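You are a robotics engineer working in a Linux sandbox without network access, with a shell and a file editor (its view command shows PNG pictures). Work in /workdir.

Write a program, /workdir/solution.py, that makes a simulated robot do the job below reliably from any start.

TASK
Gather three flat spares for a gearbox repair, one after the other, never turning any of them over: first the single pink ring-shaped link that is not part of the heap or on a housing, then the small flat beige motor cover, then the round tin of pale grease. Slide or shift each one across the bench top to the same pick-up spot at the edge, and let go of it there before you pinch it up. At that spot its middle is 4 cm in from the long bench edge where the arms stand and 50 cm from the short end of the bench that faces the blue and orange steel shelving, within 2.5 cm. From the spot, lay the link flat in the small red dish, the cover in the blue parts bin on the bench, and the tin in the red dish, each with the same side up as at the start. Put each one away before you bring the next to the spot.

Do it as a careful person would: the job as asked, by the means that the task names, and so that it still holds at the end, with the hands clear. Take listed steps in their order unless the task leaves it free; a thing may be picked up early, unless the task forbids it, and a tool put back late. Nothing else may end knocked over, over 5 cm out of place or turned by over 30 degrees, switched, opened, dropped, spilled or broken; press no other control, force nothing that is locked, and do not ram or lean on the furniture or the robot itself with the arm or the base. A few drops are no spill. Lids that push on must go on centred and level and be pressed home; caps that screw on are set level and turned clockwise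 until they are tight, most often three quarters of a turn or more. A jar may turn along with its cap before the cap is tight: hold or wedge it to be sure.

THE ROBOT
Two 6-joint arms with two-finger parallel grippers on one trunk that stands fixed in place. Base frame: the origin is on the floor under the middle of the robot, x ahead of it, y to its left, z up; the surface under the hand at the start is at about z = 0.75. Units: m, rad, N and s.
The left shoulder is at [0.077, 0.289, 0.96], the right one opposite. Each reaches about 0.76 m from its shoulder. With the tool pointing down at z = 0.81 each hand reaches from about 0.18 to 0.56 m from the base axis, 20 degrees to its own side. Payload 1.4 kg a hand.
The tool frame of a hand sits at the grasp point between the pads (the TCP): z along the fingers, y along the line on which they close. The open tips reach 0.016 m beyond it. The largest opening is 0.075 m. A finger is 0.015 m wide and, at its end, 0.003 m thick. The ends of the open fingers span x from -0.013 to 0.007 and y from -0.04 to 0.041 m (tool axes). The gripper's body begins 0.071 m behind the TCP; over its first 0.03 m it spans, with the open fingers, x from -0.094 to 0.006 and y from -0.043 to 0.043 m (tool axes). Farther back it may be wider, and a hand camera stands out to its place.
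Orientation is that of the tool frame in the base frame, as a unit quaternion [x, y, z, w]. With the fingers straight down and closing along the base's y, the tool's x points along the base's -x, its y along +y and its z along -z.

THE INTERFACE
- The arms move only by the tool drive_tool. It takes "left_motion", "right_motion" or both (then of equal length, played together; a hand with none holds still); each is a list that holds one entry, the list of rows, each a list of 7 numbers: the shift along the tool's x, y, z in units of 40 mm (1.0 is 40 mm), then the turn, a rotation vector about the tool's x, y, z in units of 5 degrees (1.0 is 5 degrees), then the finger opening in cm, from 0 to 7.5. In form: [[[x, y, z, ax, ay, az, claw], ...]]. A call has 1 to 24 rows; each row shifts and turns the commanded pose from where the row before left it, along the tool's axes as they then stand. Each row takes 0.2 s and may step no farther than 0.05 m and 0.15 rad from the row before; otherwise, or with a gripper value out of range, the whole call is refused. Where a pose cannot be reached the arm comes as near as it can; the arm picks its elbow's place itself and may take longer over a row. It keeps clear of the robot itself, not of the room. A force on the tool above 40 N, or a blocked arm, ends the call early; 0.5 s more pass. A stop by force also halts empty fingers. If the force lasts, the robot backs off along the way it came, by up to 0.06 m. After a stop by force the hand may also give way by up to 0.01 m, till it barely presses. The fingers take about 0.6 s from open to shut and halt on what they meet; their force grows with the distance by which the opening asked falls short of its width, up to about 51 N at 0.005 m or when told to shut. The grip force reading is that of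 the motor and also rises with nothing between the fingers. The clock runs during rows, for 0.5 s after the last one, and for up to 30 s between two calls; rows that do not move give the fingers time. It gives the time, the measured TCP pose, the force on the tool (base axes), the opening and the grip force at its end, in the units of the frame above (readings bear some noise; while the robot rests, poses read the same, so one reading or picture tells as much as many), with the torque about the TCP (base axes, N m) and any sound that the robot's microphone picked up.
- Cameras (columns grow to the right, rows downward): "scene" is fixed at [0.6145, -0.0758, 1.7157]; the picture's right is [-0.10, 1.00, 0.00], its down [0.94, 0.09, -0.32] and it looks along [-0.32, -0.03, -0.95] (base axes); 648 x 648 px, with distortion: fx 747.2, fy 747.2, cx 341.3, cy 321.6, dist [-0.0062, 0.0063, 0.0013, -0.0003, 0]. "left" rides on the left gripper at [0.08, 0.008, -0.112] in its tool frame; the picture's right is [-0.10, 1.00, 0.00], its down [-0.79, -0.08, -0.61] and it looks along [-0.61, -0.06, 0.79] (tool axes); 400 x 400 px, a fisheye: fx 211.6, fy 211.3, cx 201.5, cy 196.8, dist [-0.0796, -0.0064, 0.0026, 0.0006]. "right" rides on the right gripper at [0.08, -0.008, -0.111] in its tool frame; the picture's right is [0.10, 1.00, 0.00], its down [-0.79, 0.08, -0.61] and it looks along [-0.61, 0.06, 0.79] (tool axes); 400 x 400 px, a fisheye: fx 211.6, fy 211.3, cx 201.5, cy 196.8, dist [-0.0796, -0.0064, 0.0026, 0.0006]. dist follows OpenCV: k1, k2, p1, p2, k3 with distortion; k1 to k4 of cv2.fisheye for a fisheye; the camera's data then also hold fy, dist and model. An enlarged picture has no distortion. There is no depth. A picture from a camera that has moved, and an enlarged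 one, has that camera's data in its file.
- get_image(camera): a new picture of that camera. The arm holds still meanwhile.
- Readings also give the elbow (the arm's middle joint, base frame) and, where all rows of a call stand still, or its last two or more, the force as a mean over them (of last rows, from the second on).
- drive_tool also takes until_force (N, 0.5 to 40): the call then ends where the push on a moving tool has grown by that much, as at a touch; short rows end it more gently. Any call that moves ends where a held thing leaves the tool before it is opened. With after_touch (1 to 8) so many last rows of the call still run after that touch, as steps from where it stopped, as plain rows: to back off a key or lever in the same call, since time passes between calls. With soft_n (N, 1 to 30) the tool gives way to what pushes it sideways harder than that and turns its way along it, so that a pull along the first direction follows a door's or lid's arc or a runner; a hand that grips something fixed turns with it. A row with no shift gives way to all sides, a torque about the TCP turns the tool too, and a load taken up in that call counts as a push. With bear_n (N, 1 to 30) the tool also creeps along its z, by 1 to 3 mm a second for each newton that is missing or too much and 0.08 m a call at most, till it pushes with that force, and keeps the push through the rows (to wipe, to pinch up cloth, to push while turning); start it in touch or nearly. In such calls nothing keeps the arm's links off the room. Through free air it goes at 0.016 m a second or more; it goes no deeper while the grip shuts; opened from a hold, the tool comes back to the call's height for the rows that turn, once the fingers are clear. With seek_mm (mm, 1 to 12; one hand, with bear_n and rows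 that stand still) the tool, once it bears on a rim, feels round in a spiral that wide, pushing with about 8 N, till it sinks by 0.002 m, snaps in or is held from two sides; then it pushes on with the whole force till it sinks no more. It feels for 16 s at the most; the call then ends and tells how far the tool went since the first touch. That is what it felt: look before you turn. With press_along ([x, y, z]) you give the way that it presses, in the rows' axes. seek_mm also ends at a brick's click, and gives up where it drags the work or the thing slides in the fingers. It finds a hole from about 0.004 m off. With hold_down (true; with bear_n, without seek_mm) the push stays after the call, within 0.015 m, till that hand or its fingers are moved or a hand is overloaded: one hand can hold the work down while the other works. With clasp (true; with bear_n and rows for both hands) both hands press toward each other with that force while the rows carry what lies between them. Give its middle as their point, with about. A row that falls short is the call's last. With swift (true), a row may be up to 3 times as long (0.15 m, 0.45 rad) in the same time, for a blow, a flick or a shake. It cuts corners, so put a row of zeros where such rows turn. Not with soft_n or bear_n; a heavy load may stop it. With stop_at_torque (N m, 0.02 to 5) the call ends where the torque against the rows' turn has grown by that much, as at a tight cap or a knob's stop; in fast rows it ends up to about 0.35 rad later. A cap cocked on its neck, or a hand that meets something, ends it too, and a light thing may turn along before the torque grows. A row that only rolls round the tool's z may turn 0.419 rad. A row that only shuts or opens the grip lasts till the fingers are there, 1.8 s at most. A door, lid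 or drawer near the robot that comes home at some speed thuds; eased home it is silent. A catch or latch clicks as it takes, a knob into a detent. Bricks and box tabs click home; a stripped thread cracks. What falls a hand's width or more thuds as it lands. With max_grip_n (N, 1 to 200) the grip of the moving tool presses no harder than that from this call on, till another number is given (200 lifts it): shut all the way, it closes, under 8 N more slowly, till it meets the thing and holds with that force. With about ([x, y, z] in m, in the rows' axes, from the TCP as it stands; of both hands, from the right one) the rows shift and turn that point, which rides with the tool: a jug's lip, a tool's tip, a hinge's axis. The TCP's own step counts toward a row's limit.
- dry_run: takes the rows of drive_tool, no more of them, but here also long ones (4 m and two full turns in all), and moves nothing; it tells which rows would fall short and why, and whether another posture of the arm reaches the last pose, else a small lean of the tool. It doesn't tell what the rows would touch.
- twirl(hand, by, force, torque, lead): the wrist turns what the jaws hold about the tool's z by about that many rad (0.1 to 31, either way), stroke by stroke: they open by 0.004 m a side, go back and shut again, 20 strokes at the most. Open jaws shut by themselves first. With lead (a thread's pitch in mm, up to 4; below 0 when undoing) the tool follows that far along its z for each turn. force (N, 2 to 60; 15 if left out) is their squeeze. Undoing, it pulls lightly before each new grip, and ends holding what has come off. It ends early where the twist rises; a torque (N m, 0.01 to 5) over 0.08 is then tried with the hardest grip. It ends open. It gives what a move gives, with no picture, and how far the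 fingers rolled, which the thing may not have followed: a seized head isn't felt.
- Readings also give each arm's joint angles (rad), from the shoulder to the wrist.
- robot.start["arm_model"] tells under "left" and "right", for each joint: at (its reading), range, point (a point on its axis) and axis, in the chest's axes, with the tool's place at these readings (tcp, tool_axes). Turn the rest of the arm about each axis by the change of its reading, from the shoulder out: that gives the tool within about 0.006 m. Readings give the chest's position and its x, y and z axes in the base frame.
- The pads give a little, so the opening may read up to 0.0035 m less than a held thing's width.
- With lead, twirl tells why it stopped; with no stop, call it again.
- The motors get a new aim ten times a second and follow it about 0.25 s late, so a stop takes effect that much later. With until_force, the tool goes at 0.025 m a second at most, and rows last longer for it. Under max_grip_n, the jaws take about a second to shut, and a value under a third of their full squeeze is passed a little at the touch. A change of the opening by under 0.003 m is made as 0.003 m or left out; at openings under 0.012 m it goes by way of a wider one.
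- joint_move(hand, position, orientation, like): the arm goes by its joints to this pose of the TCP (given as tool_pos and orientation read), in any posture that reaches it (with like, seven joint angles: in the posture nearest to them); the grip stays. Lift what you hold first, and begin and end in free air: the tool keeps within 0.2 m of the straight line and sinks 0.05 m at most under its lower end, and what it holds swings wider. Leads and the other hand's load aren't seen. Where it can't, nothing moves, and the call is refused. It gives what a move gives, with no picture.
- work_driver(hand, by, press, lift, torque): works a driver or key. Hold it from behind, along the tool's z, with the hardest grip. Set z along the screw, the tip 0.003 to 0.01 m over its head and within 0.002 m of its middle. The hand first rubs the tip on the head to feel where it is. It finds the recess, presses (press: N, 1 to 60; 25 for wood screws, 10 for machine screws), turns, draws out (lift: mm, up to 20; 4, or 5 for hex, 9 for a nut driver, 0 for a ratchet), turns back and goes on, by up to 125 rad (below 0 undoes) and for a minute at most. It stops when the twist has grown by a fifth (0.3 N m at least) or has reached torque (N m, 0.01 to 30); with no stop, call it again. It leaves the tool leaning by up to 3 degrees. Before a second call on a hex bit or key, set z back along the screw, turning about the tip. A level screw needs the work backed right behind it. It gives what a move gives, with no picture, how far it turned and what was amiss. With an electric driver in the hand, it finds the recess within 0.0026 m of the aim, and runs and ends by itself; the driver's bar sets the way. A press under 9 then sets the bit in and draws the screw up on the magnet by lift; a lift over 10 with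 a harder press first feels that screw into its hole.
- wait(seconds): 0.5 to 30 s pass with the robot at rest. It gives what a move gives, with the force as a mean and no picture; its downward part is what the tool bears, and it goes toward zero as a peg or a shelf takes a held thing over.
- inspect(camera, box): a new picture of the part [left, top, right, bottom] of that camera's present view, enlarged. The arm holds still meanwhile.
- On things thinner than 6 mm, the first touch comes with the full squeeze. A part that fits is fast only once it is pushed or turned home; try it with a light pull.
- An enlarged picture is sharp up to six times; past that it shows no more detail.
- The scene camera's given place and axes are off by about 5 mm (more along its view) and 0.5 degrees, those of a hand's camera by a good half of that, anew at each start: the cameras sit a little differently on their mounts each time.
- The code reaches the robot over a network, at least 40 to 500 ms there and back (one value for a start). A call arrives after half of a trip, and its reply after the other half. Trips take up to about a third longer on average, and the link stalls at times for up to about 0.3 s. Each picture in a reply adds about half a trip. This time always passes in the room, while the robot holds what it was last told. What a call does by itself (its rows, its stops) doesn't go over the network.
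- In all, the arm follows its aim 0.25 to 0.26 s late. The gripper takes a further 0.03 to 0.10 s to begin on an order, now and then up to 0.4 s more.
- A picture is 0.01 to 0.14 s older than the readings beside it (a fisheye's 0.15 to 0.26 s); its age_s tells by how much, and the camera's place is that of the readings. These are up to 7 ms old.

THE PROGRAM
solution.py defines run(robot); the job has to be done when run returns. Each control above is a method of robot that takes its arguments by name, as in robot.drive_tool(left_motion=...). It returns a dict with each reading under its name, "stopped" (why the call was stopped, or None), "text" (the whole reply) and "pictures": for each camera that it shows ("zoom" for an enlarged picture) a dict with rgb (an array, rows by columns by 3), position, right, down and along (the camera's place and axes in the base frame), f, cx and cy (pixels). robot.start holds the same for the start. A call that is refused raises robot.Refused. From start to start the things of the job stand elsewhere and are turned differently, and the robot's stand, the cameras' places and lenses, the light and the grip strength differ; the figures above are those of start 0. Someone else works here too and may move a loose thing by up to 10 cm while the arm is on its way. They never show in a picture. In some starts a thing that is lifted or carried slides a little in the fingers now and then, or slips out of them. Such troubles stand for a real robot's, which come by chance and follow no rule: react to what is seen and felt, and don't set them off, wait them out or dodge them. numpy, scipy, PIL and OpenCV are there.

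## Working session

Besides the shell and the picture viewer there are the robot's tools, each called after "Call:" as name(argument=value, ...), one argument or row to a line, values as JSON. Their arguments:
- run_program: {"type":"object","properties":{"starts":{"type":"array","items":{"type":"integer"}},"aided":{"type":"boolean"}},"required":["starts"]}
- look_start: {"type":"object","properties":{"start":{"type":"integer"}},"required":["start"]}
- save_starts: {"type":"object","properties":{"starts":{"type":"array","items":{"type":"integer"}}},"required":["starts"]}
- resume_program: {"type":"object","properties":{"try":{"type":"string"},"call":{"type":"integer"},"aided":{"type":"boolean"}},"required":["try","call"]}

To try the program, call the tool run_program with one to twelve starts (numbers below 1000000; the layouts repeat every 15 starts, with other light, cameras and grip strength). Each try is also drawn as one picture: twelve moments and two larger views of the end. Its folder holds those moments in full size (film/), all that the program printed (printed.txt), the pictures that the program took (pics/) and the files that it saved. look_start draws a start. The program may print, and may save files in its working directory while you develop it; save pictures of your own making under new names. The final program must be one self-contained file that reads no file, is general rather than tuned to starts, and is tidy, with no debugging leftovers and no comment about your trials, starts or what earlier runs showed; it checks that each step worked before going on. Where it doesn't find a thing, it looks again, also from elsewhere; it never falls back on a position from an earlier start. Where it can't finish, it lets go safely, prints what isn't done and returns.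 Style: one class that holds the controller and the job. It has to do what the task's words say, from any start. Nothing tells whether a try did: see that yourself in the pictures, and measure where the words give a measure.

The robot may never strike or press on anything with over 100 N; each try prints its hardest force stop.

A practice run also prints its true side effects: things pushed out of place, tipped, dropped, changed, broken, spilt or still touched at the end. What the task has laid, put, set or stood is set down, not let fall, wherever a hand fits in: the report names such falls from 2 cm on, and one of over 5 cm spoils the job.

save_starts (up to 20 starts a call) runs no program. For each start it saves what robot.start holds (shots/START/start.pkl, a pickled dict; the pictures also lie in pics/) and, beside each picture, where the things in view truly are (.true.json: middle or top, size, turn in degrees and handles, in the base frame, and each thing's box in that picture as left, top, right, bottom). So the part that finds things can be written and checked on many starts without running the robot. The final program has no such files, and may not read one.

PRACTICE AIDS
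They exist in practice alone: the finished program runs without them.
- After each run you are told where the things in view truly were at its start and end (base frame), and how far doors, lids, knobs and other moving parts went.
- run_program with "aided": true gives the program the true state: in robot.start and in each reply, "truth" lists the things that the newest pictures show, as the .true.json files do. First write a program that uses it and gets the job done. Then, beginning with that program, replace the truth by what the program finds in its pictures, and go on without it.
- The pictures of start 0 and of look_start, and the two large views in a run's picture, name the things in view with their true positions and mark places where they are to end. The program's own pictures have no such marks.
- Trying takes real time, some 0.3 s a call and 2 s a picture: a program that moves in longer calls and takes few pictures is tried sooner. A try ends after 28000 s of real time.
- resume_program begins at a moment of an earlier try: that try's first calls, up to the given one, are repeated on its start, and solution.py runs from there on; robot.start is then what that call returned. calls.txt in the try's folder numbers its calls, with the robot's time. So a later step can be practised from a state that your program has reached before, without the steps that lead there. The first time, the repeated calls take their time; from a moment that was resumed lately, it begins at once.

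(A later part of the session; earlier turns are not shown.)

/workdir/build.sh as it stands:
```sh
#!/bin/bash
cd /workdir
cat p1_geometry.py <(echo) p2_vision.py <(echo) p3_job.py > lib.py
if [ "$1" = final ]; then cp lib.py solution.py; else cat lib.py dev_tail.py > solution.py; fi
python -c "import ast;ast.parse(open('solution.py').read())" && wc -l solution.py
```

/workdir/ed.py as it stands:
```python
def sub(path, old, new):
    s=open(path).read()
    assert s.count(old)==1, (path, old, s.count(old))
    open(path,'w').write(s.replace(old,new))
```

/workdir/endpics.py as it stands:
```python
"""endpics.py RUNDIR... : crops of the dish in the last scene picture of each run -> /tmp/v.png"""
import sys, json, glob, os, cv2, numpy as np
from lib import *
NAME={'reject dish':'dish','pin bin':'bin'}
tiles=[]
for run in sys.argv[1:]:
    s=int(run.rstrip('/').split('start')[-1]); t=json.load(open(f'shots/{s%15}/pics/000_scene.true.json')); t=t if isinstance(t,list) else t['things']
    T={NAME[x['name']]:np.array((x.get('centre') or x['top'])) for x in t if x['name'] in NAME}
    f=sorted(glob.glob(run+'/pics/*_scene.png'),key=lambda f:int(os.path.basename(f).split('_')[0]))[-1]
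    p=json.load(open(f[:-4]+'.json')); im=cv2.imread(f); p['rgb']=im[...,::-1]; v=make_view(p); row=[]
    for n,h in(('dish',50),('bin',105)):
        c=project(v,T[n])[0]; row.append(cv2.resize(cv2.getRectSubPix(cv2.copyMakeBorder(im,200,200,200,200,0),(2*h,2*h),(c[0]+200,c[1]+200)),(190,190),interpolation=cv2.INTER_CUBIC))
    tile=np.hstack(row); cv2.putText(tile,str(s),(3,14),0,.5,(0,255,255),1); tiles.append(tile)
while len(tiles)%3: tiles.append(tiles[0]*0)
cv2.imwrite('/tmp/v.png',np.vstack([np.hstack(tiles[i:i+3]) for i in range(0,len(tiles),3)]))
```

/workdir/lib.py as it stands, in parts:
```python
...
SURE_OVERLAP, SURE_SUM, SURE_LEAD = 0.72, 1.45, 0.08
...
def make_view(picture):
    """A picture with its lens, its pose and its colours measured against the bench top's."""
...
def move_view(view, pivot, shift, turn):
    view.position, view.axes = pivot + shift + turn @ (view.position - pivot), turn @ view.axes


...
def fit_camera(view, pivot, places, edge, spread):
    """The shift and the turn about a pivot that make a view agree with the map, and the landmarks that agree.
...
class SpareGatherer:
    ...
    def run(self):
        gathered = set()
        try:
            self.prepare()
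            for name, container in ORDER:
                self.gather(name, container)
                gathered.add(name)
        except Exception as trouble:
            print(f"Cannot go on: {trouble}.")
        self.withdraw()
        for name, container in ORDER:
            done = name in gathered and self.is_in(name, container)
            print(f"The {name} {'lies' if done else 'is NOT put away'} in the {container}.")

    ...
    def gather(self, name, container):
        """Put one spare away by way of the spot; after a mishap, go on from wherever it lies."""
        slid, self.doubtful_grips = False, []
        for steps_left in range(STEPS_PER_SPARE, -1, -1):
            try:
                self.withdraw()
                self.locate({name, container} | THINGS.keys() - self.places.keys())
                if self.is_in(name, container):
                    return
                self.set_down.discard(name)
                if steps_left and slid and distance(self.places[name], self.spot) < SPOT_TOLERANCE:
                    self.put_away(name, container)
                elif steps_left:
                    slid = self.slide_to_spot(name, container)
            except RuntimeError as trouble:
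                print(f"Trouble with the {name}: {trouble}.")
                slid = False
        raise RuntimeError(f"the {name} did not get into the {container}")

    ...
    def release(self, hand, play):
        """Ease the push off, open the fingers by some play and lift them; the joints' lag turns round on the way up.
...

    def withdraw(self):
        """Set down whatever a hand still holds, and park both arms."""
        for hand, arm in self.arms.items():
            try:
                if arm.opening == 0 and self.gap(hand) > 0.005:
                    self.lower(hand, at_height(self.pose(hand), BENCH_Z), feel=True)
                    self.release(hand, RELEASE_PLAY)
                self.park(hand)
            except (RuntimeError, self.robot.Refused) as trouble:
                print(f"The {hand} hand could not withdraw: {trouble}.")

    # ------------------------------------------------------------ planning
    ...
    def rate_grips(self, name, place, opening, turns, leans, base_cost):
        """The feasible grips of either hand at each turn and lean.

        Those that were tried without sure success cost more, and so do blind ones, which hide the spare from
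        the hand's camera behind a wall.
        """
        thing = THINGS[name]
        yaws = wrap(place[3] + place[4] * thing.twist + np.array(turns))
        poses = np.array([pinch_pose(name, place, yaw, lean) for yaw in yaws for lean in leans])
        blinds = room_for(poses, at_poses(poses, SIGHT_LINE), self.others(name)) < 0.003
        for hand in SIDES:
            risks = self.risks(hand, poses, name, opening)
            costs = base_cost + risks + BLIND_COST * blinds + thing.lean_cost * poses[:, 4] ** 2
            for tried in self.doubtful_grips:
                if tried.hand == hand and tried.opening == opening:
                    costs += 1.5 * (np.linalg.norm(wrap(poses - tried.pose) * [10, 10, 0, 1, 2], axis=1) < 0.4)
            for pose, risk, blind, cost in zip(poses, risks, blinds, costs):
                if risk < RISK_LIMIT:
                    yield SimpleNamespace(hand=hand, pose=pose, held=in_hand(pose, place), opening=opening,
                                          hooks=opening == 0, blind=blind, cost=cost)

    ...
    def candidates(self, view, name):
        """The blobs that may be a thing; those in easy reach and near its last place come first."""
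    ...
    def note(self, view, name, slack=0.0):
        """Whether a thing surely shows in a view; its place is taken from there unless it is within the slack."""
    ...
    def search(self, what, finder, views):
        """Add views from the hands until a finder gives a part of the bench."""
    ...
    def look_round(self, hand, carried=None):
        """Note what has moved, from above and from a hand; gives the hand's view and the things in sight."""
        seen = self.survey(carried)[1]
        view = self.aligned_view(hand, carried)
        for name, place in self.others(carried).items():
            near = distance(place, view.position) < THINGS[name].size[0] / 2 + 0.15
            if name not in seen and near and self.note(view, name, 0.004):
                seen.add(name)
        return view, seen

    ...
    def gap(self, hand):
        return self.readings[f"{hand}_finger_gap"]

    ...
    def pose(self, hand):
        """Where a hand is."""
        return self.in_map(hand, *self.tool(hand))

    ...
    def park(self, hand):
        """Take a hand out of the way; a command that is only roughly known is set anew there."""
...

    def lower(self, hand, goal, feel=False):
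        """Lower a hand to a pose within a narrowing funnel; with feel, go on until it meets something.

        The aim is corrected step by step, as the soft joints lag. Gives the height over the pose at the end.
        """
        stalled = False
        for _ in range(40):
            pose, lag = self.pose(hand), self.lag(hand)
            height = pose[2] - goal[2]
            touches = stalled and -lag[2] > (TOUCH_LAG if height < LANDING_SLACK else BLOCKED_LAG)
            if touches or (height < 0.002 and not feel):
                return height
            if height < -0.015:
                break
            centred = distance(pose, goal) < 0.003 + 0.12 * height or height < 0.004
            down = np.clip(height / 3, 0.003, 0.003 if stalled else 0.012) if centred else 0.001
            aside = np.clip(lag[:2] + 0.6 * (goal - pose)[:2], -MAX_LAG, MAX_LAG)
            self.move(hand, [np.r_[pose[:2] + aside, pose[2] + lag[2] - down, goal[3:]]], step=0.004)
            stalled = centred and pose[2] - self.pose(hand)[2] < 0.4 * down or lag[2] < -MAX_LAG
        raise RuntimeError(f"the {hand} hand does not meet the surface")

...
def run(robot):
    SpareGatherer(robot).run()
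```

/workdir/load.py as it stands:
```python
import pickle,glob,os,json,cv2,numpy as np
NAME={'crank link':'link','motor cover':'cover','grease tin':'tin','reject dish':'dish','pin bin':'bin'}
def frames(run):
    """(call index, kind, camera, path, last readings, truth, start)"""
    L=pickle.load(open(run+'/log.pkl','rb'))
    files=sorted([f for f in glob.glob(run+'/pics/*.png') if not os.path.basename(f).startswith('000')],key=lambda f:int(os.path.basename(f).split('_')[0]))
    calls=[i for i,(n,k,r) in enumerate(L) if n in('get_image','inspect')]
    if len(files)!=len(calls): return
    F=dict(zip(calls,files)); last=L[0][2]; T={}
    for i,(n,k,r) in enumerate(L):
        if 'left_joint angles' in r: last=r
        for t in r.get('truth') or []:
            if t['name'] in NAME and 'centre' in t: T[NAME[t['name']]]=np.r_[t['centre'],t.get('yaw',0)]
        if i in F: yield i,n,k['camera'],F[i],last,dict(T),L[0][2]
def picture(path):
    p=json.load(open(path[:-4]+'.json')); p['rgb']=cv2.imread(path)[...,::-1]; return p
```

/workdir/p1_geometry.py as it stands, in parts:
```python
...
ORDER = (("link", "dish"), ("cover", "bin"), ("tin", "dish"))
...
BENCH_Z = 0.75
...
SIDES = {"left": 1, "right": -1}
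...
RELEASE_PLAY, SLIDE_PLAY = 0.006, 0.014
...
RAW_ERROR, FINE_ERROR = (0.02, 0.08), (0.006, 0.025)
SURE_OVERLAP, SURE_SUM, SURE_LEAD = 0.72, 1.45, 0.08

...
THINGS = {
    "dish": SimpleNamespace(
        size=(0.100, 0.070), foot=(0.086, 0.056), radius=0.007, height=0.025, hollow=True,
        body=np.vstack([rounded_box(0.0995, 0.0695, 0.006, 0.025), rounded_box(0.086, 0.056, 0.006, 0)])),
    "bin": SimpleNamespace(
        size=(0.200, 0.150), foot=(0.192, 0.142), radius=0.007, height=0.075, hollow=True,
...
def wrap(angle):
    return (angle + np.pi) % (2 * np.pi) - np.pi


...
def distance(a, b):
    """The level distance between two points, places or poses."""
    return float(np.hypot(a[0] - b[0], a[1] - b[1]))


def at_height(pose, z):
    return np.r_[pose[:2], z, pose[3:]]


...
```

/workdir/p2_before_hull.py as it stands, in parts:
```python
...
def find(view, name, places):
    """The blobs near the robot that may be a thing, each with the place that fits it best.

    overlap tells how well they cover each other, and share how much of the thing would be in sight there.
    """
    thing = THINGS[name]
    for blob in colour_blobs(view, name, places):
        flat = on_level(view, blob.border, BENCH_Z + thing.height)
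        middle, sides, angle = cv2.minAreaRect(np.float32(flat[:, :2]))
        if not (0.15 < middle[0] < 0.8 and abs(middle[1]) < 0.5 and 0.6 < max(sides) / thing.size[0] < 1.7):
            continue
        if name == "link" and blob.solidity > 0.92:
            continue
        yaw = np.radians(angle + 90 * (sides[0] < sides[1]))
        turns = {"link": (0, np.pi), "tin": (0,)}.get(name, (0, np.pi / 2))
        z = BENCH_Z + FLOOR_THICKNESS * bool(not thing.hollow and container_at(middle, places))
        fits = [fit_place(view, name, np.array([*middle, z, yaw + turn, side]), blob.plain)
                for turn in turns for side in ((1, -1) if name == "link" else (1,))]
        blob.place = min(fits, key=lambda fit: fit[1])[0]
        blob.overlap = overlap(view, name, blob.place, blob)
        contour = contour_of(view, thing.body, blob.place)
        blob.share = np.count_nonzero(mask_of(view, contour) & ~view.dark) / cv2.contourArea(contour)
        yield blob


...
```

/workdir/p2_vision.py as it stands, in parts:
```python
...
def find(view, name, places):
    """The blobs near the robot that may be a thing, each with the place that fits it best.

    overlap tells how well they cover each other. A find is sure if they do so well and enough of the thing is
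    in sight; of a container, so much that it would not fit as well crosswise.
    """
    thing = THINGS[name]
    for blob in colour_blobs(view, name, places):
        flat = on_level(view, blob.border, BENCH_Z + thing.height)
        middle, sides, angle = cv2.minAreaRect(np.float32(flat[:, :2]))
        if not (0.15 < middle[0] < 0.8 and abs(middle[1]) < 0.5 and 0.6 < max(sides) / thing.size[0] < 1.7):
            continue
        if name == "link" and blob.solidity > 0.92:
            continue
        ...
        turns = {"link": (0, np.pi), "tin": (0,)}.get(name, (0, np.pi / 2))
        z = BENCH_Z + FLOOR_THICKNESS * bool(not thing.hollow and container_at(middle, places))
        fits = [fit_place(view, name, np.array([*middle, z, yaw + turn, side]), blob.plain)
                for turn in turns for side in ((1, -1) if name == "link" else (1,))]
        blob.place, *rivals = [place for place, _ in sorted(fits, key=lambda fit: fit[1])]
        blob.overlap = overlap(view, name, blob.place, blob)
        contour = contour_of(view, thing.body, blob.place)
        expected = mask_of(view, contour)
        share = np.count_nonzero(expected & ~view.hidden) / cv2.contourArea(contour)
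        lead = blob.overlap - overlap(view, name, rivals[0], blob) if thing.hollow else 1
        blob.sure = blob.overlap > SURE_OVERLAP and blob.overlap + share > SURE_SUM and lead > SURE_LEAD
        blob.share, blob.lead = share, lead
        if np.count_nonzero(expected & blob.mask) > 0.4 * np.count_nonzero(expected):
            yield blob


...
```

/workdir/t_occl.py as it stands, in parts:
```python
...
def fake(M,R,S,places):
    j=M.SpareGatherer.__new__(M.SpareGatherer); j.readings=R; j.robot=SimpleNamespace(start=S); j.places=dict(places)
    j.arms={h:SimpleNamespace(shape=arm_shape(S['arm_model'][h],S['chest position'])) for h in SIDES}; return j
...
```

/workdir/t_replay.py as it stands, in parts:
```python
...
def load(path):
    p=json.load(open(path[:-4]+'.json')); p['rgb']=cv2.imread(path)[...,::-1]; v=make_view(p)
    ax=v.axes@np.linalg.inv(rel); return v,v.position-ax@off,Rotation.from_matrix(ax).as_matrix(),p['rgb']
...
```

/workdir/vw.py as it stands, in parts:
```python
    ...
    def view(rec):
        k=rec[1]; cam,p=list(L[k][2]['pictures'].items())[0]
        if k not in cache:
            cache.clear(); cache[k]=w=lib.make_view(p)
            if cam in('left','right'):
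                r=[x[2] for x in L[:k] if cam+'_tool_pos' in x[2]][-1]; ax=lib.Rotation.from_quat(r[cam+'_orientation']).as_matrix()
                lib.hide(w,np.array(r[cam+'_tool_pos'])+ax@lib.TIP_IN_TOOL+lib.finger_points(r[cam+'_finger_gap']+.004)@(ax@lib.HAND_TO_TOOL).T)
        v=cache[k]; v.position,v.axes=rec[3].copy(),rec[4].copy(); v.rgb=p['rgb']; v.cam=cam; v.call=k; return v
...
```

```bash
cd /workdir && python - <<'E'
from ed import sub
sub('p1_geometry.py','0.72, 1.45, 0.08','0.72, 1.45, 0.2')
sub('p3_job.py','''        self.withdraw()
        for name, container in ORDER:
            done =''','''        for hand in SIDES:
            try:
                self.withdraw(hand)
            except (RuntimeError, self.robot.Refused) as trouble:
                print(f"The {hand} hand could not withdraw: {trouble}.")
        for name, container in ORDER:
            done =''')
sub('p3_job.py','''        self.withdraw()
        first_views''','''        self.withdraw(*SIDES)
        first_views''')
sub('p3_job.py','''                self.withdraw()
                self.locate''','''                self.withdraw(*SIDES)
                self.locate''')
sub('p3_job.py','''            except RuntimeError as trouble:
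                print(f"Trouble with''','''            except (RuntimeError, self.robot.Refused) as trouble:
                print(f"Trouble with''')
sub('p3_job.py','''    def withdraw(self):
        """Set down whatever a hand still holds, and park both arms."""
        for hand, arm in self.arms.items():
            try:
                if arm.opening == 0 and self.gap(hand) > 0.005:
                    self.lower(hand, at_height(self.pose(hand), BENCH_Z), feel=True)
                    self.release(hand, RELEASE_PLAY)
                self.park(hand)
            except (RuntimeError, self.robot.Refused) as trouble:
                print(f"The {hand} hand could not withdraw: {trouble}.")
''','''    def withdraw(self, *hands):
        """Set down whatever the hands still hold, wherever they meet a surface, and park them."""
        for hand in hands:
            if self.arms[hand].opening == 0 and self.gap(hand) > 0.005:
                self.lower(hand, at_height(self.pose(hand), BENCH_Z), feel=True, depth=0.06)
                self.release(hand, RELEASE_PLAY)
            self.park(hand)
''')
sub('p3_job.py','''    def lower(self, hand, goal, feel=False):
        """Lower a hand to a pose within a narrowing funnel; with feel, go on until it meets something.
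''','''    def lower(self, hand, goal, feel, depth=0.015):
        """Lower a hand to a pose in a narrowing funnel; with feel, go on by up to a depth until it meets something.
''')
sub('p3_job.py','if height < -0.015:','if height < -depth:')
E
./build.sh dev >/dev/null; cp final_candidate_3.py solution.py
cat > t_handbox.py <<'E'
from load import *
from lib import *
from multiprocessing import Pool
from t_occl import fake
import lib
def one(run):
    cv2.setNumThreads(0); out=[]
    F={i:(f,R,T,S,cam) for i,n,cam,f,R,T,S in frames(run)}
    if not F: return out
    for kind,call,arg,pos,axes,places,TR in pickle.load(open(run+'/views.pkl','rb')):
        if kind!='fit' or call not in F or call<28 or not any(F.get(call-k,[0]*5)[4]=='scene' for k in(1,)): continue
        f,R,T,S,cam=F[call]
        near=[n for n in places if THINGS[n].hollow and distance(places[n],pos)<THINGS[n].size[0]/2+.15]
        if not near or 'arm_model' not in S: continue
        v=make_view(picture(f)); v.position,v.axes=pos,axes
        sh,tu,lm=fit_camera(v,arg[0],places,arg[1],arg[2]); move_view(v,arg[0],sh,tu)
        for n in near:
            j=fake(lib,R,S,places); ok=j.note(v,n,0.004); q=j.places[n]; p=places[n]
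            err=max(distance(q,p),abs(wrap(2*(q[3]-p[3]))/2)*THINGS[n].size[0]/2)
            over=distance(p,arg[0])<THINGS[n].size[0]/2
            out.append((n,over,ok,err,run[5:],os.path.basename(f),lm,np.linalg.norm(sh),[round(float(x.overlap),2) for x in j.candidates(v,n)]))
    return out
if __name__=='__main__':
    runs=[r for r in sorted(glob.glob('runs/0[123]*')) if os.path.exists(r+'/views.pkl') and r[5:8] in('022','023','024','033','036')]
    with Pool(2) as P: res=sum(P.map(one,runs,1),[])
    for n in('dish','bin'):
      for over in(0,1):
        s=[x for x in res if x[0]==n and x[1]==over]
        print(n,over,len(s),'seen',sum(x[2] for x in s),'moved',sum(x[3]>0 for x in s),'max shift',np.percentile([x[7] for x in s],[50,90,99,100]).round(4))
        for x in sorted(s,key=lambda x:-x[3])[:5]:
            if x[3]>0: print('    ',round(x[3]*1000),*x[4:])
E
OMP_NUM_THREADS=1 OPENBLAS_NUM_THREADS=1 timeout 570 python t_handbox.py
```

```text
dish 0 153 seen 108 moved 0 max shift [0.0051 0.011  0.0144 0.0151]
dish 1 115 seen 115 moved 0 max shift [0.0048 0.0088 0.0127 0.0134]
bin 0 115 seen 49 moved 0 max shift [0.0041 0.0082 0.0195 0.0205]
bin 1 57 seen 57 moved 0 max shift [0.0075 0.013  0.0161 0.0167]
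```

```bash
cd /workdir && python - <<'E'
from ed import sub
sub('p3_job.py','''            if name not in seen and near and self.note(view, name, 0.004):''','''            if near and (THINGS[name].hollow or name not in seen) and self.note(view, name, 0.004):''')
sub('p2_vision.py','''        share = np.count_nonzero(expected & ~view.hidden) / cv2.contourArea(contour)
''','''        blob.share = np.count_nonzero(expected & ~view.hidden) / cv2.contourArea(contour)
''')
sub('p2_vision.py','''blob.overlap + share > SURE_SUM and lead > SURE_LEAD
        blob.share, blob.lead = share, lead
''','''blob.overlap + blob.share > SURE_SUM and lead > SURE_LEAD
''')
sub('p2_vision.py','''    overlap tells how well they cover each other. A find is sure if they do so well and enough of the thing is
    in sight; of a container, so much that it would not fit as well crosswise.
''','''    overlap tells how well they cover each other, and share how much of the thing would be in sight there.
    A find is sure if both are high and, for a container, if it would fit clearly worse crosswise.
''')
E
./build.sh dev; awk 'length>120' lib.py; python - <<'E'
import json,cv2,numpy as np
from lib import *
run='runs/037_start1034/pics/'
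for n in '189_scene 190_zoom 277_scene 278_zoom 353_scene'.split():
    p=json.load(open(run+n+'.json')); p['rgb']=cv2.imread(run+n+'.png')[...,::-1]; v=make_view(p)
    for b in find(v,'bin',{}): print(n,'without the arm mask: sure =',b.sure,round(b.overlap,2))
E
```

```text
1444 solution.py
189_scene without the arm mask: sure = False 0.72
190_zoom without the arm mask: sure = False 0.76
277_scene without the arm mask: sure = False 0.73
278_zoom without the arm mask: sure = False 0.76
353_scene without the arm mask: sure = False 0.74
```

Call:
run_program(
  starts=[1034,209,215,216,217,218,219,220,221,222,223,224],
  aided=true,
)

```text
start 1034: the program ran to its end; ended at 311 s after 267 calls; force stops 0; side effects: none; picture: runs/038_start1034/film.png
truly, at the start (base frame, m): crank link middle [0.386, -0.169, 0.752], turned 74.0 degrees; bare bench strip top [0.345, 0.3, 0.75], turned 90.0 degrees; reject dish top [0.433, 0.063, 0.754], turned -98.0 degrees; motor cover middle [0.305, 0.011, 0.756], turned 8.0 degrees; pin bin top [0.606, -0.186, 0.754], turned -177.0 degrees; grease tin middle [0.323, 0.121, 0.76], turned 136.0 degrees; reject dish middle [0.433, 0.063, 0.762], turned -98.0 degrees; marker pen middle [0.61, 0.03, 0.759], turned 102.0 degrees; ink pad middle [0.575, -0.425, 0.758], turned 90.0 degrees
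truly, at the end (base frame, m): crank link middle [0.426, 0.043, 0.756], turned 145.0 degrees; bare bench strip top [0.345, 0.3, 0.75], turned 90.0 degrees; reject dish top [0.433, 0.063, 0.754], turned -98.0 degrees; motor cover middle [0.582, -0.223, 0.76], turned 3.0 degrees; pin bin top [0.606, -0.186, 0.754], turned -177.0 degrees; grease tin middle [0.439, 0.078, 0.764], turned 91.0 degrees; bare housing middle [0.561, 0.446, 0.761], turned 81.0 degrees; ink pad middle [0.575, -0.425, 0.758], turned 90.0 degrees
truly, parts that move: count key slides from 0 (shut) to 2 (open) mm: -0 at the start, -0 to -0 on the way, -0 at the end; zero key slides from 0 (shut) to 2 (open) mm: -0 at the start, -0 to -0 on the way, -0 at the end; contact arm turns from -4 (shut) to 100 (open) degrees: 100 at the start, 100 to 100 on the way, 100 at the end
The link lies in the dish.
The cover lies in the bin.
The tin lies in the dish.

start 209: the program ran to its end; ended at 368 s after 288 calls; force stops 0; side effects: none; picture: runs/038_start209/film.png
truly, at the start (base frame, m): crank link middle [0.386, -0.169, 0.752], turned 74.0 degrees; bare bench strip top [0.345, 0.3, 0.75], turned 90.0 degrees; reject dish top [0.433, 0.063, 0.754], turned -98.0 degrees; motor cover middle [0.305, 0.011, 0.756], turned 8.0 degrees; pin bin top [0.606, -0.186, 0.754], turned -177.0 degrees; grease tin middle [0.323, 0.121, 0.76], turned 136.0 degrees; reject dish middle [0.433, 0.063, 0.762], turned -98.0 degrees; pin bin middle [0.606, -0.186, 0.787], turned -177.0 degrees; rubber stamp middle [0.65, -0.32, 0.789], turned -180.0 degrees; marker pen middle [0.61, 0.03, 0.759], turned 102.0 degrees; ink pad middle [0.575, -0.425, 0.758], turned 90.0 degrees
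truly, at the end (base frame, m): crank link middle [0.428, 0.042, 0.756], turned 143.0 degrees; bare bench strip top [0.345, 0.3, 0.75], turned 90.0 degrees; reject dish top [0.433, 0.063, 0.754], turned -98.0 degrees; motor cover middle [0.581, -0.224, 0.76], turned 3.0 degrees; pin bin top [0.606, -0.186, 0.754], turned -177.0 degrees; grease tin middle [0.437, 0.076, 0.764], turned -172.0 degrees; bare housing middle [0.561, 0.446, 0.761], turned 81.0 degrees; ink pad middle [0.575, -0.425, 0.758], turned 90.0 degrees
truly, parts that move: count key slides from 0 (shut) to 2 (open) mm: -0 at the start, -0 to -0 on the way, -0 at the end; zero key slides from 0 (shut) to 2 (open) mm: -0 at the start, -0 to -0 on the way, -0 at the end; contact arm turns from -4 (shut) to 100 (open) degrees: 100 at the start, 100 to 100 on the way, 100 at the end
The link lies in the dish.
The cover lies in the bin.
The tin lies in the dish.

start 215: the program ran to its end; ended at 332 s after 257 calls; force stops 0; side effects: none; picture: runs/038_start215/film.png
truly, at the start (base frame, m): crank link middle [0.371, -0.053, 0.752], turned -104.0 degrees; bare bench strip top [0.345, 0.35, 0.75], turned 90.0 degrees; reject dish top [0.45, 0.075, 0.754], turned 62.0 degrees; motor cover middle [0.232, 0.078, 0.756], turned -60.0 degrees; pin bin top [0.564, -0.122, 0.754], turned 112.0 degrees; grease tin middle [0.314, 0.101, 0.76], turned -28.0 degrees; reject dish middle [0.45, 0.075, 0.762], turned 62.0 degrees; pin bin middle [0.564, -0.122, 0.787], turned 112.0 degrees; marker pen middle [0.61, 0.08, 0.759], turned 102.0 degrees; rubber stamp middle [0.65, -0.27, 0.789], turned -180.0 degrees; ink pad middle [0.575, -0.375, 0.758], turned 90.0 degrees
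truly, at the end (base frame, m): crank link middle [0.469, 0.096, 0.756], turned -55.0 degrees; bare bench strip top [0.345, 0.35, 0.75], turned 90.0 degrees; reject dish top [0.451, 0.077, 0.754], turned 62.0 degrees; motor cover middle [0.53, -0.137, 0.76], turned -158.0 degrees; pin bin top [0.564, -0.122, 0.754], turned 112.0 degrees; grease tin middle [0.447, 0.069, 0.764], turned -29.0 degrees; bare housing middle [0.561, 0.496, 0.761], turned 81.0 degrees; ink pad middle [0.575, -0.375, 0.758], turned 90.0 degrees
truly, parts that move: count key slides from 0 (shut) to 2 (open) mm: -0 at the start, -0 to -0 on the way, -0 at the end; zero key slides from 0 (shut) to 2 (open) mm: -0 at the start, -0 to -0 on the way, -0 at the end; contact arm turns from -4 (shut) to 100 (open) degrees: 100 at the start, 100 to 100 on the way, 100 at the end
The link lies in the dish.
The cover lies in the bin.
The tin lies in the dish.

start 216: the program ran to its end; ended at 488 s after 319 calls; force stops 0; side effects: none; picture: runs/038_start216/film.png
truly, at the start (base frame, m): crank link middle [0.477, 0.057, 0.752], turned -47.0 degrees; bare bench strip top [0.445, 0.35, 0.75], turned 90.0 degrees; reject dish top [0.555, 0.071, 0.754], turned -179.0 degrees; motor cover middle [0.391, 0.071, 0.756], turned 20.0 degrees; pin bin top [0.637, -0.109, 0.754], turned 100.0 degrees; grease tin middle [0.419, 0.226, 0.76], turned -130.0 degrees; reject dish middle [0.555, 0.071, 0.762], turned -179.0 degrees; pin bin middle [0.637, -0.109, 0.787], turned 100.0 degrees
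truly, at the end (base frame, m): crank link middle [0.538, 0.071, 0.756], turned -90.0 degrees; bare bench strip top [0.445, 0.35, 0.75], turned 90.0 degrees; reject dish top [0.557, 0.07, 0.754], turned -179.0 degrees; motor cover middle [0.583, -0.134, 0.76], turned 10.0 degrees; pin bin top [0.637, -0.109, 0.754], turned 100.0 degrees; grease tin middle [0.571, 0.075, 0.764], turned 137.0 degrees
truly, parts that move: count key slides from 0 (shut) to 2 (open) mm: -0 at the start, -0 to -0 on the way, -0 at the end; zero key slides from 0 (shut) to 2 (open) mm: -0 at the start, -0 to -0 on the way, -0 at the end; contact arm turns from -4 (shut) to 100 (open) degrees: 100 at the start, 100 to 100 on the way, 100 at the end
The link lies in the dish.
The cover lies in the bin.
The tin lies in the dish.

start 217: the program ran to its end; ended at 317 s after 279 calls; force stops 0; side effects: none; picture: runs/038_start217/film.png
truly, at the start (base frame, m): crank link middle [0.436, -0.006, 0.752], turned 150.0 degrees; bare bench strip top [0.395, 0.3, 0.75], turned 90.0 degrees; reject dish top [0.494, 0.077, 0.754], turned 21.0 degrees; motor cover middle [0.339, 0.055, 0.756], turned -74.0 degrees; pin bin top [0.615, -0.157, 0.754], turned 97.0 degrees; grease tin middle [0.334, 0.164, 0.76], turned 25.0 degrees; reject dish middle [0.494, 0.077, 0.762], turned 21.0 degrees; marker pen middle [0.66, 0.03, 0.759], turned 102.0 degrees; pin bin middle [0.615, -0.157, 0.787], turned 97.0 degrees
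truly, at the end (base frame, m): crank link middle [0.469, 0.074, 0.756], turned 83.0 degrees; bare bench strip top [0.395, 0.3, 0.75], turned 90.0 degrees; reject dish top [0.495, 0.077, 0.754], turned 21.0 degrees; motor cover middle [0.57, -0.165, 0.76], turned -173.0 degrees; pin bin top [0.615, -0.157, 0.754], turned 97.0 degrees; grease tin middle [0.5, 0.081, 0.764], turned 69.0 degrees; bare housing middle [0.611, 0.446, 0.761], turned 81.0 degrees
truly, parts that move: count key slides from 0 (shut) to 2 (open) mm: -0 at the start, -0 to -0 on the way, -0 at the end; contact arm turns from -4 (shut) to 100 (open) degrees: 100 at the start, 100 to 100 on the way, 100 at the end
The link lies in the dish.
The cover lies in the bin.
The tin lies in the dish.

start 218: the program ran to its end; ended at 456 s after 305 calls; force stops 0; side effects: none; picture: runs/038_start218/film.png
truly, at the start (base frame, m): crank link middle [0.37, -0.091, 0.752], turned -95.0 degrees; bare bench strip top [0.345, 0.3, 0.75], turned 90.0 degrees; reject dish top [0.455, 0.132, 0.754], turned 29.0 degrees; motor cover middle [0.265, 0.083, 0.756], turned 77.0 degrees; pin bin top [0.511, -0.14, 0.754], turned -84.0 degrees; grease tin middle [0.312, 0.195, 0.76], turned 73.0 degrees; reject dish middle [0.455, 0.132, 0.762], turned 29.0 degrees; pin bin middle [0.511, -0.14, 0.787], turned -84.0 degrees; marker pen middle [0.61, 0.03, 0.759], turned 102.0 degrees; rubber stamp middle [0.65, -0.32, 0.789], turned -180.0 degrees
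truly, at the end (base frame, m): crank link middle [0.479, 0.142, 0.756], turned -89.0 degrees; bare bench strip top [0.345, 0.3, 0.75], turned 90.0 degrees; reject dish top [0.457, 0.132, 0.754], turned 29.0 degrees; motor cover middle [0.475, -0.146, 0.76], turned 5.0 degrees; pin bin top [0.511, -0.14, 0.754], turned -84.0 degrees; grease tin middle [0.446, 0.132, 0.764], turned 69.0 degrees; bare housing middle [0.561, 0.446, 0.761], turned 81.0 degrees; ink pad middle [0.575, -0.425, 0.758], turned 90.0 degrees
truly, parts that move: count key slides from 0 (shut) to 2 (open) mm: -0 at the start, -0 to -0 on the way, -0 at the end; zero key slides from 0 (shut) to 2 (open) mm: -0 at the start, -0 to -0 on the way, -0 at the end
Trouble with the link: the fingers do not hold it.
The link lies in the dish.
The cover lies in the bin.
The tin lies in the dish.

start 219: the program ran to its end; ended at 457 s after 299 calls; force stops 0; side effects: none; picture: runs/038_start219/film.png
truly, at the start (base frame, m): crank link middle [0.45, 0.001, 0.752], turned 6.0 degrees; bare bench strip top [0.395, 0.35, 0.75], turned 90.0 degrees; reject dish top [0.493, 0.095, 0.754], turned 114.0 degrees; motor cover middle [0.403, 0.184, 0.756], turned 95.0 degrees; pin bin top [0.603, -0.123, 0.754], turned -106.0 degrees; grease tin middle [0.396, 0.282, 0.76], turned 78.0 degrees; reject dish middle [0.493, 0.095, 0.762], turned 114.0 degrees; marker pen middle [0.66, 0.08, 0.759], turned 102.0 degrees; ink pad middle [0.625, -0.375, 0.758], turned 90.0 degrees
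truly, at the end (base frame, m): crank link middle [0.5, 0.073, 0.756], turned 175.0 degrees; bare bench strip top [0.395, 0.35, 0.75], turned 90.0 degrees; reject dish top [0.493, 0.095, 0.754], turned 113.0 degrees; motor cover middle [0.554, -0.11, 0.76], turned -3.0 degrees; pin bin top [0.603, -0.123, 0.754], turned -106.0 degrees; grease tin middle [0.489, 0.113, 0.764], turned 106.0 degrees; bare housing middle [0.611, 0.496, 0.761], turned 81.0 degrees
truly, parts that move: zero key slides from 0 (shut) to 2 (open) mm: -0 at the start, -0 to -0 on the way, -0 at the end; count key slides from 0 (shut) to 2 (open) mm: -0 at the start, -0 to -0 on the way, -0 at the end; contact arm turns from -4 (shut) to 100 (open) degrees: 100 at the start, 100 to 100 on the way, 100 at the end
The link lies in the dish.
The cover lies in the bin.
The tin lies in the dish.

start 220: the program ran to its end; ended at 425 s after 329 calls; force stops 0; side effects: none; picture: runs/038_start220/film.png
truly, at the start (base frame, m): crank link middle [0.344, -0.167, 0.752], turned -48.0 degrees; bare bench strip top [0.345, 0.25, 0.75], turned 90.0 degrees; reject dish top [0.471, -0.06, 0.754], turned -33.0 degrees; motor cover middle [0.262, 0.037, 0.756], turned 87.0 degrees; pin bin top [0.509, -0.246, 0.754], turned -80.0 degrees; grease tin middle [0.325, 0.059, 0.76], turned 105.0 degrees; pin bin middle [0.509, -0.246, 0.787], turned -80.0 degrees; reject dish middle [0.471, -0.06, 0.762], turned -33.0 degrees; rubber stamp middle [0.65, -0.37, 0.789], turned -180.0 degrees; ink pad middle [0.575, -0.475, 0.758], turned 90.0 degrees; marker pen middle [0.61, -0.02, 0.759], turned 102.0 degrees
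truly, at the end (base frame, m): crank link middle [0.455, -0.049, 0.756], turned 27.0 degrees; bare bench strip top [0.345, 0.25, 0.75], turned 90.0 degrees; reject dish top [0.473, -0.058, 0.754], turned -33.0 degrees; motor cover middle [0.469, -0.257, 0.76], turned 10.0 degrees; pin bin top [0.509, -0.246, 0.754], turned -80.0 degrees; grease tin middle [0.485, -0.069, 0.764], turned 36.0 degrees; bare housing middle [0.561, 0.396, 0.761], turned 81.0 degrees; pin bin middle [0.509, -0.246, 0.787], turned -80.0 degrees; ink pad middle [0.575, -0.475, 0.758], turned 90.0 degrees
The link lies in the dish.
The cover lies in the bin.
The tin lies in the dish.

start 221: the program ran to its end; ended at 353 s after 268 calls; force stops 0; side effects: none; picture: runs/038_start221/film.png
truly, at the start (base frame, m): crank link middle [0.442, -0.117, 0.752], turned -162.0 degrees; bare bench strip top [0.395, 0.25, 0.75], turned 90.0 degrees; reject dish top [0.505, 0.048, 0.754], turned -85.0 degrees; motor cover middle [0.412, -0.05, 0.756], turned 125.0 degrees; pin bin top [0.594, -0.228, 0.754], turned 75.0 degrees; grease tin middle [0.39, 0.17, 0.76], turned 144.0 degrees; pin bin middle [0.594, -0.228, 0.787], turned 75.0 degrees; reject dish middle [0.505, 0.048, 0.762], turned -85.0 degrees
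truly, at the end (base frame, m): crank link middle [0.511, 0.075, 0.756], turned -24.0 degrees; bare bench strip top [0.395, 0.25, 0.75], turned 90.0 degrees; reject dish top [0.505, 0.048, 0.754], turned -85.0 degrees; motor cover middle [0.551, -0.219, 0.76], turned -15.0 degrees; pin bin top [0.594, -0.228, 0.754], turned 75.0 degrees; grease tin middle [0.509, 0.039, 0.764], turned -107.0 degrees; bare housing middle [0.611, 0.396, 0.761], turned 81.0 degrees
truly, parts that move: zero key slides from 0 (shut) to 2 (open) mm: -0 at the start, -0 to -0 on the way, -0 at the end; count key slides from 0 (shut) to 2 (open) mm: -0 at the start, -0 to -0 on the way, -0 at the end; contact arm turns from -4 (shut) to 100 (open) degrees: 100 at the start, 100 to 100 on the way, 100 at the end
The link lies in the dish.
The cover lies in the bin.
The tin lies in the dish.

start 222: the program ran to its end; ended at 416 s after 272 calls; force stops 0; side effects: none; picture: runs/038_start222/film.png
truly, at the start (base frame, m): crank link middle [0.371, -0.095, 0.752], turned 133.0 degrees; bare bench strip top [0.345, 0.3, 0.75], turned 90.0 degrees; reject dish top [0.437, 0.015, 0.754], turned -114.0 degrees; motor cover middle [0.256, 0.061, 0.756], turned 7.0 degrees; pin bin top [0.508, -0.232, 0.754], turned 170.0 degrees; grease tin middle [0.248, 0.144, 0.76], turned 68.0 degrees; reject dish middle [0.437, 0.015, 0.762], turned -114.0 degrees; pin bin middle [0.508, -0.232, 0.787], turned 170.0 degrees; marker pen middle [0.61, 0.03, 0.759], turned 102.0 degrees
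truly, at the end (base frame, m): crank link middle [0.424, -0.006, 0.756], turned 126.0 degrees; bare bench strip top [0.345, 0.3, 0.75], turned 90.0 degrees; reject dish top [0.437, 0.015, 0.754], turned -114.0 degrees; motor cover middle [0.498, -0.286, 0.76], turned 79.0 degrees; pin bin top [0.508, -0.232, 0.754], turned 170.0 degrees; grease tin middle [0.44, 0.023, 0.764], turned -22.0 degrees; bare housing middle [0.561, 0.446, 0.761], turned 81.0 degrees; pin bin middle [0.508, -0.232, 0.787], turned 170.0 degrees; ink pad middle [0.575, -0.425, 0.758], turned 90.0 degrees
truly, parts that move: contact arm turns from -4 (shut) to 100 (open) degrees: 100 at the start, 100 to 100 on the way, 100 at the end; count key slides from 0 (shut) to 2 (open) mm: -0 at the start, -0 to -0 on the way, -0 at the end; zero key slides from 0 (shut) to 2 (open) mm: -0 at the start, -0 to -0 on the way, -0 at the end
The link lies in the dish.
The cover lies in the bin.
The tin lies in the dish.

start 223: the program ran to its end; ended at 316 s after 266 calls; force stops 0; side effects: none; picture: runs/038_start223/film.png
truly, at the start (base frame, m): crank link middle [0.448, -0.118, 0.752], turned -78.0 degrees; bare bench strip top [0.395, 0.3, 0.75], turned 90.0 degrees; reject dish top [0.487, 0.082, 0.754], turned 94.0 degrees; motor cover middle [0.344, 0.058, 0.756], turned -20.0 degrees; pin bin top [0.555, -0.238, 0.754], turned 178.0 degrees; grease tin middle [0.329, 0.127, 0.76], turned -96.0 degrees; reject dish middle [0.487, 0.082, 0.762], turned 94.0 degrees; marker pen middle [0.66, 0.03, 0.759], turned 102.0 degrees; pin bin middle [0.555, -0.238, 0.787], turned 178.0 degrees
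truly, at the end (base frame, m): crank link middle [0.49, 0.099, 0.756], turned -15.0 degrees; bare bench strip top [0.395, 0.3, 0.75], turned 90.0 degrees; reject dish top [0.487, 0.082, 0.754], turned 94.0 degrees; motor cover middle [0.543, -0.247, 0.76], turned -177.0 degrees; pin bin top [0.555, -0.238, 0.754], turned 178.0 degrees; grease tin middle [0.492, 0.068, 0.766], turned -32.0 degrees; bare housing middle [0.611, 0.446, 0.761], turned 81.0 degrees; pin bin middle [0.555, -0.238, 0.787], turned 178.0 degrees
truly, parts that move: count key slides from 0 (shut) to 2 (open) mm: -0 at the start, -0 to -0 on the way, -0 at the end; contact arm turns from -4 (shut) to 100 (open) degrees: 100 at the start, 100 to 100 on the way, 100 at the end
Trouble with the link: the left hand stopped (stopped in row 4 (left hand): the held thing left the tool; the commanded pose is now the measured one).
The link lies in the dish.
The cover lies in the bin.
The tin lies in the dish.

start 224: the program ran to its end; ended at 328 s after 277 calls; force stops 0; side effects: none; picture: runs/038_start224/film.png
truly, at the start (base frame, m): crank link middle [0.386, -0.169, 0.752], turned 74.0 degrees; bare bench strip top [0.345, 0.3, 0.75], turned 90.0 degrees; reject dish top [0.433, 0.063, 0.754], turned -98.0 degrees; motor cover middle [0.305, 0.011, 0.756], turned 8.0 degrees; pin bin top [0.606, -0.186, 0.754], turned -177.0 degrees; grease tin middle [0.323, 0.121, 0.76], turned 136.0 degrees; reject dish middle [0.433, 0.063, 0.762], turned -98.0 degrees; pin bin middle [0.606, -0.186, 0.787], turned -177.0 degrees; marker pen middle [0.61, 0.03, 0.759], turned 102.0 degrees
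truly, at the end (base frame, m): crank link middle [0.427, 0.043, 0.756], turned 144.0 degrees; bare bench strip top [0.345, 0.3, 0.75], turned 90.0 degrees; reject dish top [0.433, 0.063, 0.754], turned -98.0 degrees; motor cover middle [0.584, -0.223, 0.76], turned 3.0 degrees; pin bin top [0.606, -0.186, 0.754], turned -177.0 degrees; grease tin middle [0.435, 0.081, 0.764], turned -120.0 degrees; bare housing middle [0.561, 0.446, 0.761], turned 81.0 degrees; ink pad middle [0.575, -0.425, 0.758], turned 90.0 degrees; screw tray middle [0.615, 0.575, 0.758], turned 93.0 degrees
truly, parts that move: count key slides from 0 (shut) to 2 (open) mm: -0 at the start, -0 to -0 on the way, -0 at the end; zero key slides from 0 (shut) to 2 (open) mm: -0 at the start, -0 to -0 on the way, -0 at the end; contact arm turns from -4 (shut) to 100 (open) degrees: 100 at the start, 100 to 100 on the way, 100 at the end
The link lies in the dish.
The cover lies in the bin.
The tin lies in the dish.
```

```bash
cd /workdir && python summ.py runs/038_start* | cut -c1-260; python endpics.py runs/038_start*
```

```text
038_start1034 t310 F12 | link 21,-4,z756,t0 cover 26,36,z760,t0 tin -16,4,z764,t0 | moved dish 0/0 bin 0/0 
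     sli link err 3 lift 1 tilt 1  put link drop 0 z 756 t0/2  sli cover err 4 lift 1 tilt 2  put cover drop 1 z 760 t0/2  sli tin err 1 lift 1 tilt 1  put tin drop 0 z 764 t0/2
038_start209 t368 F9 | link 21,-2,z756,t0 cover 27,37,z760,t0 tin -13,2,z764,t0 | moved dish 0/0 bin 0/0 
     sli link err 5 lift 1 tilt 1  put link drop 0 z 756 t0/3  sli cover err 1 lift 2 tilt 3  put cover drop 0 z 760 t0/1  sli tin err 3 lift 1 tilt 1  put tin drop 0 z 764 t0/1
038_start215 t331 F10 | link 25,-7,z756,t0 cover -1,37,z760,t0 tin -9,-0,z764,t0 | moved dish 2/0 bin 0/0 
     sli link err 3 lift 2 tilt 2  put link drop 0 z 756 t0/3  sli cover err 3 lift 1 tilt 1  put cover drop 3 z 760 t0/3  sli tin err 1 lift 1 tilt 1  put tin drop 0 z 764 t0/1
038_start216 t486 F10 | link 19,-1,z756,t0 cover -15,58,z760,t0 tin -14,-5,z764,t0 | moved dish 2/0 bin 0/0 
     sli link err 2 lift 0 tilt 0  put link drop 0 z 756 t0/1  sli cover err 6 lift 1 tilt 1  put cover drop 0 z 760 t0/0  sli tin err 2 lift 0 tilt 1  put tin drop 3 z 764 t0/2
038_start217 t316 F12 | link -25,7,z756,t0 cover -2,46,z760,t0 tin 6,2,z764,t0 | moved dish 1/0 bin 0/0 
     sli link err 6 lift 1 tilt 2  put link drop 0 z 756 t0/2  sli cover err 4 lift 3 tilt 1  put cover drop 1 z 760 t0/4  sli tin err 3 lift 5 tilt 2  put tin drop 1 z 764 t0/3
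038_start218 t454 F12 | link 24,-2,z756,t0 cover 2,-36,z760,t0 tin -10,5,z764,t0 | moved dish 2/0 bin 0/0 
   
     sli link @28 !! the fingers do not hold it -> [379. -98. 752.] t0
     sli link err 8 lift 3 tilt 1  put link drop 0 z 756 t0/2  sli cover err 4 lift 4 tilt 2  put cover drop 2 z 760 t0/2  sli tin err 2 lift 0 tilt 1  put tin drop 0 z 764 t0/1
038_start219 t455 F12 | link -23,2,z756,t0 cover 1,-51,z760,t0 tin 18,-3,z764,t0 | moved dish 0/-1 bin 0/0 
     sli link err 7 lift 3 tilt 1  put link drop 2 z 756 t0/2  sli cover err 4 lift 2 tilt 2  put cover drop 0 z 760 t0/1  sli tin err 3 lift 1 tilt 0  put tin drop 1 z 764 t0/1
038_start220 t424 F11 | link -20,-2,z756,t0 cover 4,-41,z760,t0 tin 16,-3,z764,t0 | moved dish 3/0 bin 0/0 
     sli link err 20 lift 0 tilt 4  sli link err 10 lift 0 tilt 0  put link drop 0 z 756 t0/1  sli cover err 5 lift 0 tilt 1  put cover drop 2 z 760 t0/1  sli tin err 6 lift 2 tilt 1  put tin drop 2 z 764 t0/2
038_start221 t352 F14 | link -26,8,z756,t0 cover -2,44,z760,t0 tin 9,3,z764,t0 | moved dish 0/0 bin 0/0 
     sli link err 6 lift 1 tilt 3  put link drop 1 z 756 t0/4  sli cover err 7 lift 3 tilt 1  put cover drop 5 z 760 t0/3  sli tin err 7 lift 1 tilt 3  put tin drop 3 z 764 t0/2
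038_start222 t416 F9 | link 24,-3,z756,t0 cover 0,55,z760,t0 tin -9,-1,z764,t0 | moved dish 0/0 bin 0/0 
     sli link err 1 lift 2 tilt 2  put link drop 3 z 756 t0/2  sli cover err 8 lift 4 tilt 2  put cover drop 1 z 760 t0/3  sli tin err 4 lift 3 tilt 1  put tin drop 1 z 764 t0/1
038_start223 t315 F11 | link 17,-4,z756,t175 cover 12,9,z760,t0 tin -14,-4,z766,t5 | moved dish 0/0 bin 0/0 
     sli link err 4 lift 2 tilt 1
     put link @72 !! the left hand stopped (stopped in row 4 (left hand): the held thing le -> [488.  99. 755.] t177
     sli cover err 3 lift 1 tilt 1  put cover drop 5 z 760 t0/5  sli tin err 1 lift 0 tilt 0  put tin drop 0 z 766 t5/7
038_start224 t328 F13 | link 21,-3,z756,t0 cover 24,36,z760,t0 tin -18,-1,z764,t0 | moved dish 0/0 bin 0/0 
     sli link err 4 lift 0 tilt 2  put link drop 0 z 756 t0/3  sli cover err 4 lift 2 tilt 2  put cover drop 0 z 760 t0/1  sli tin err 3 lift 5 tilt 2  put tin drop 2 z 764 t0/2
```

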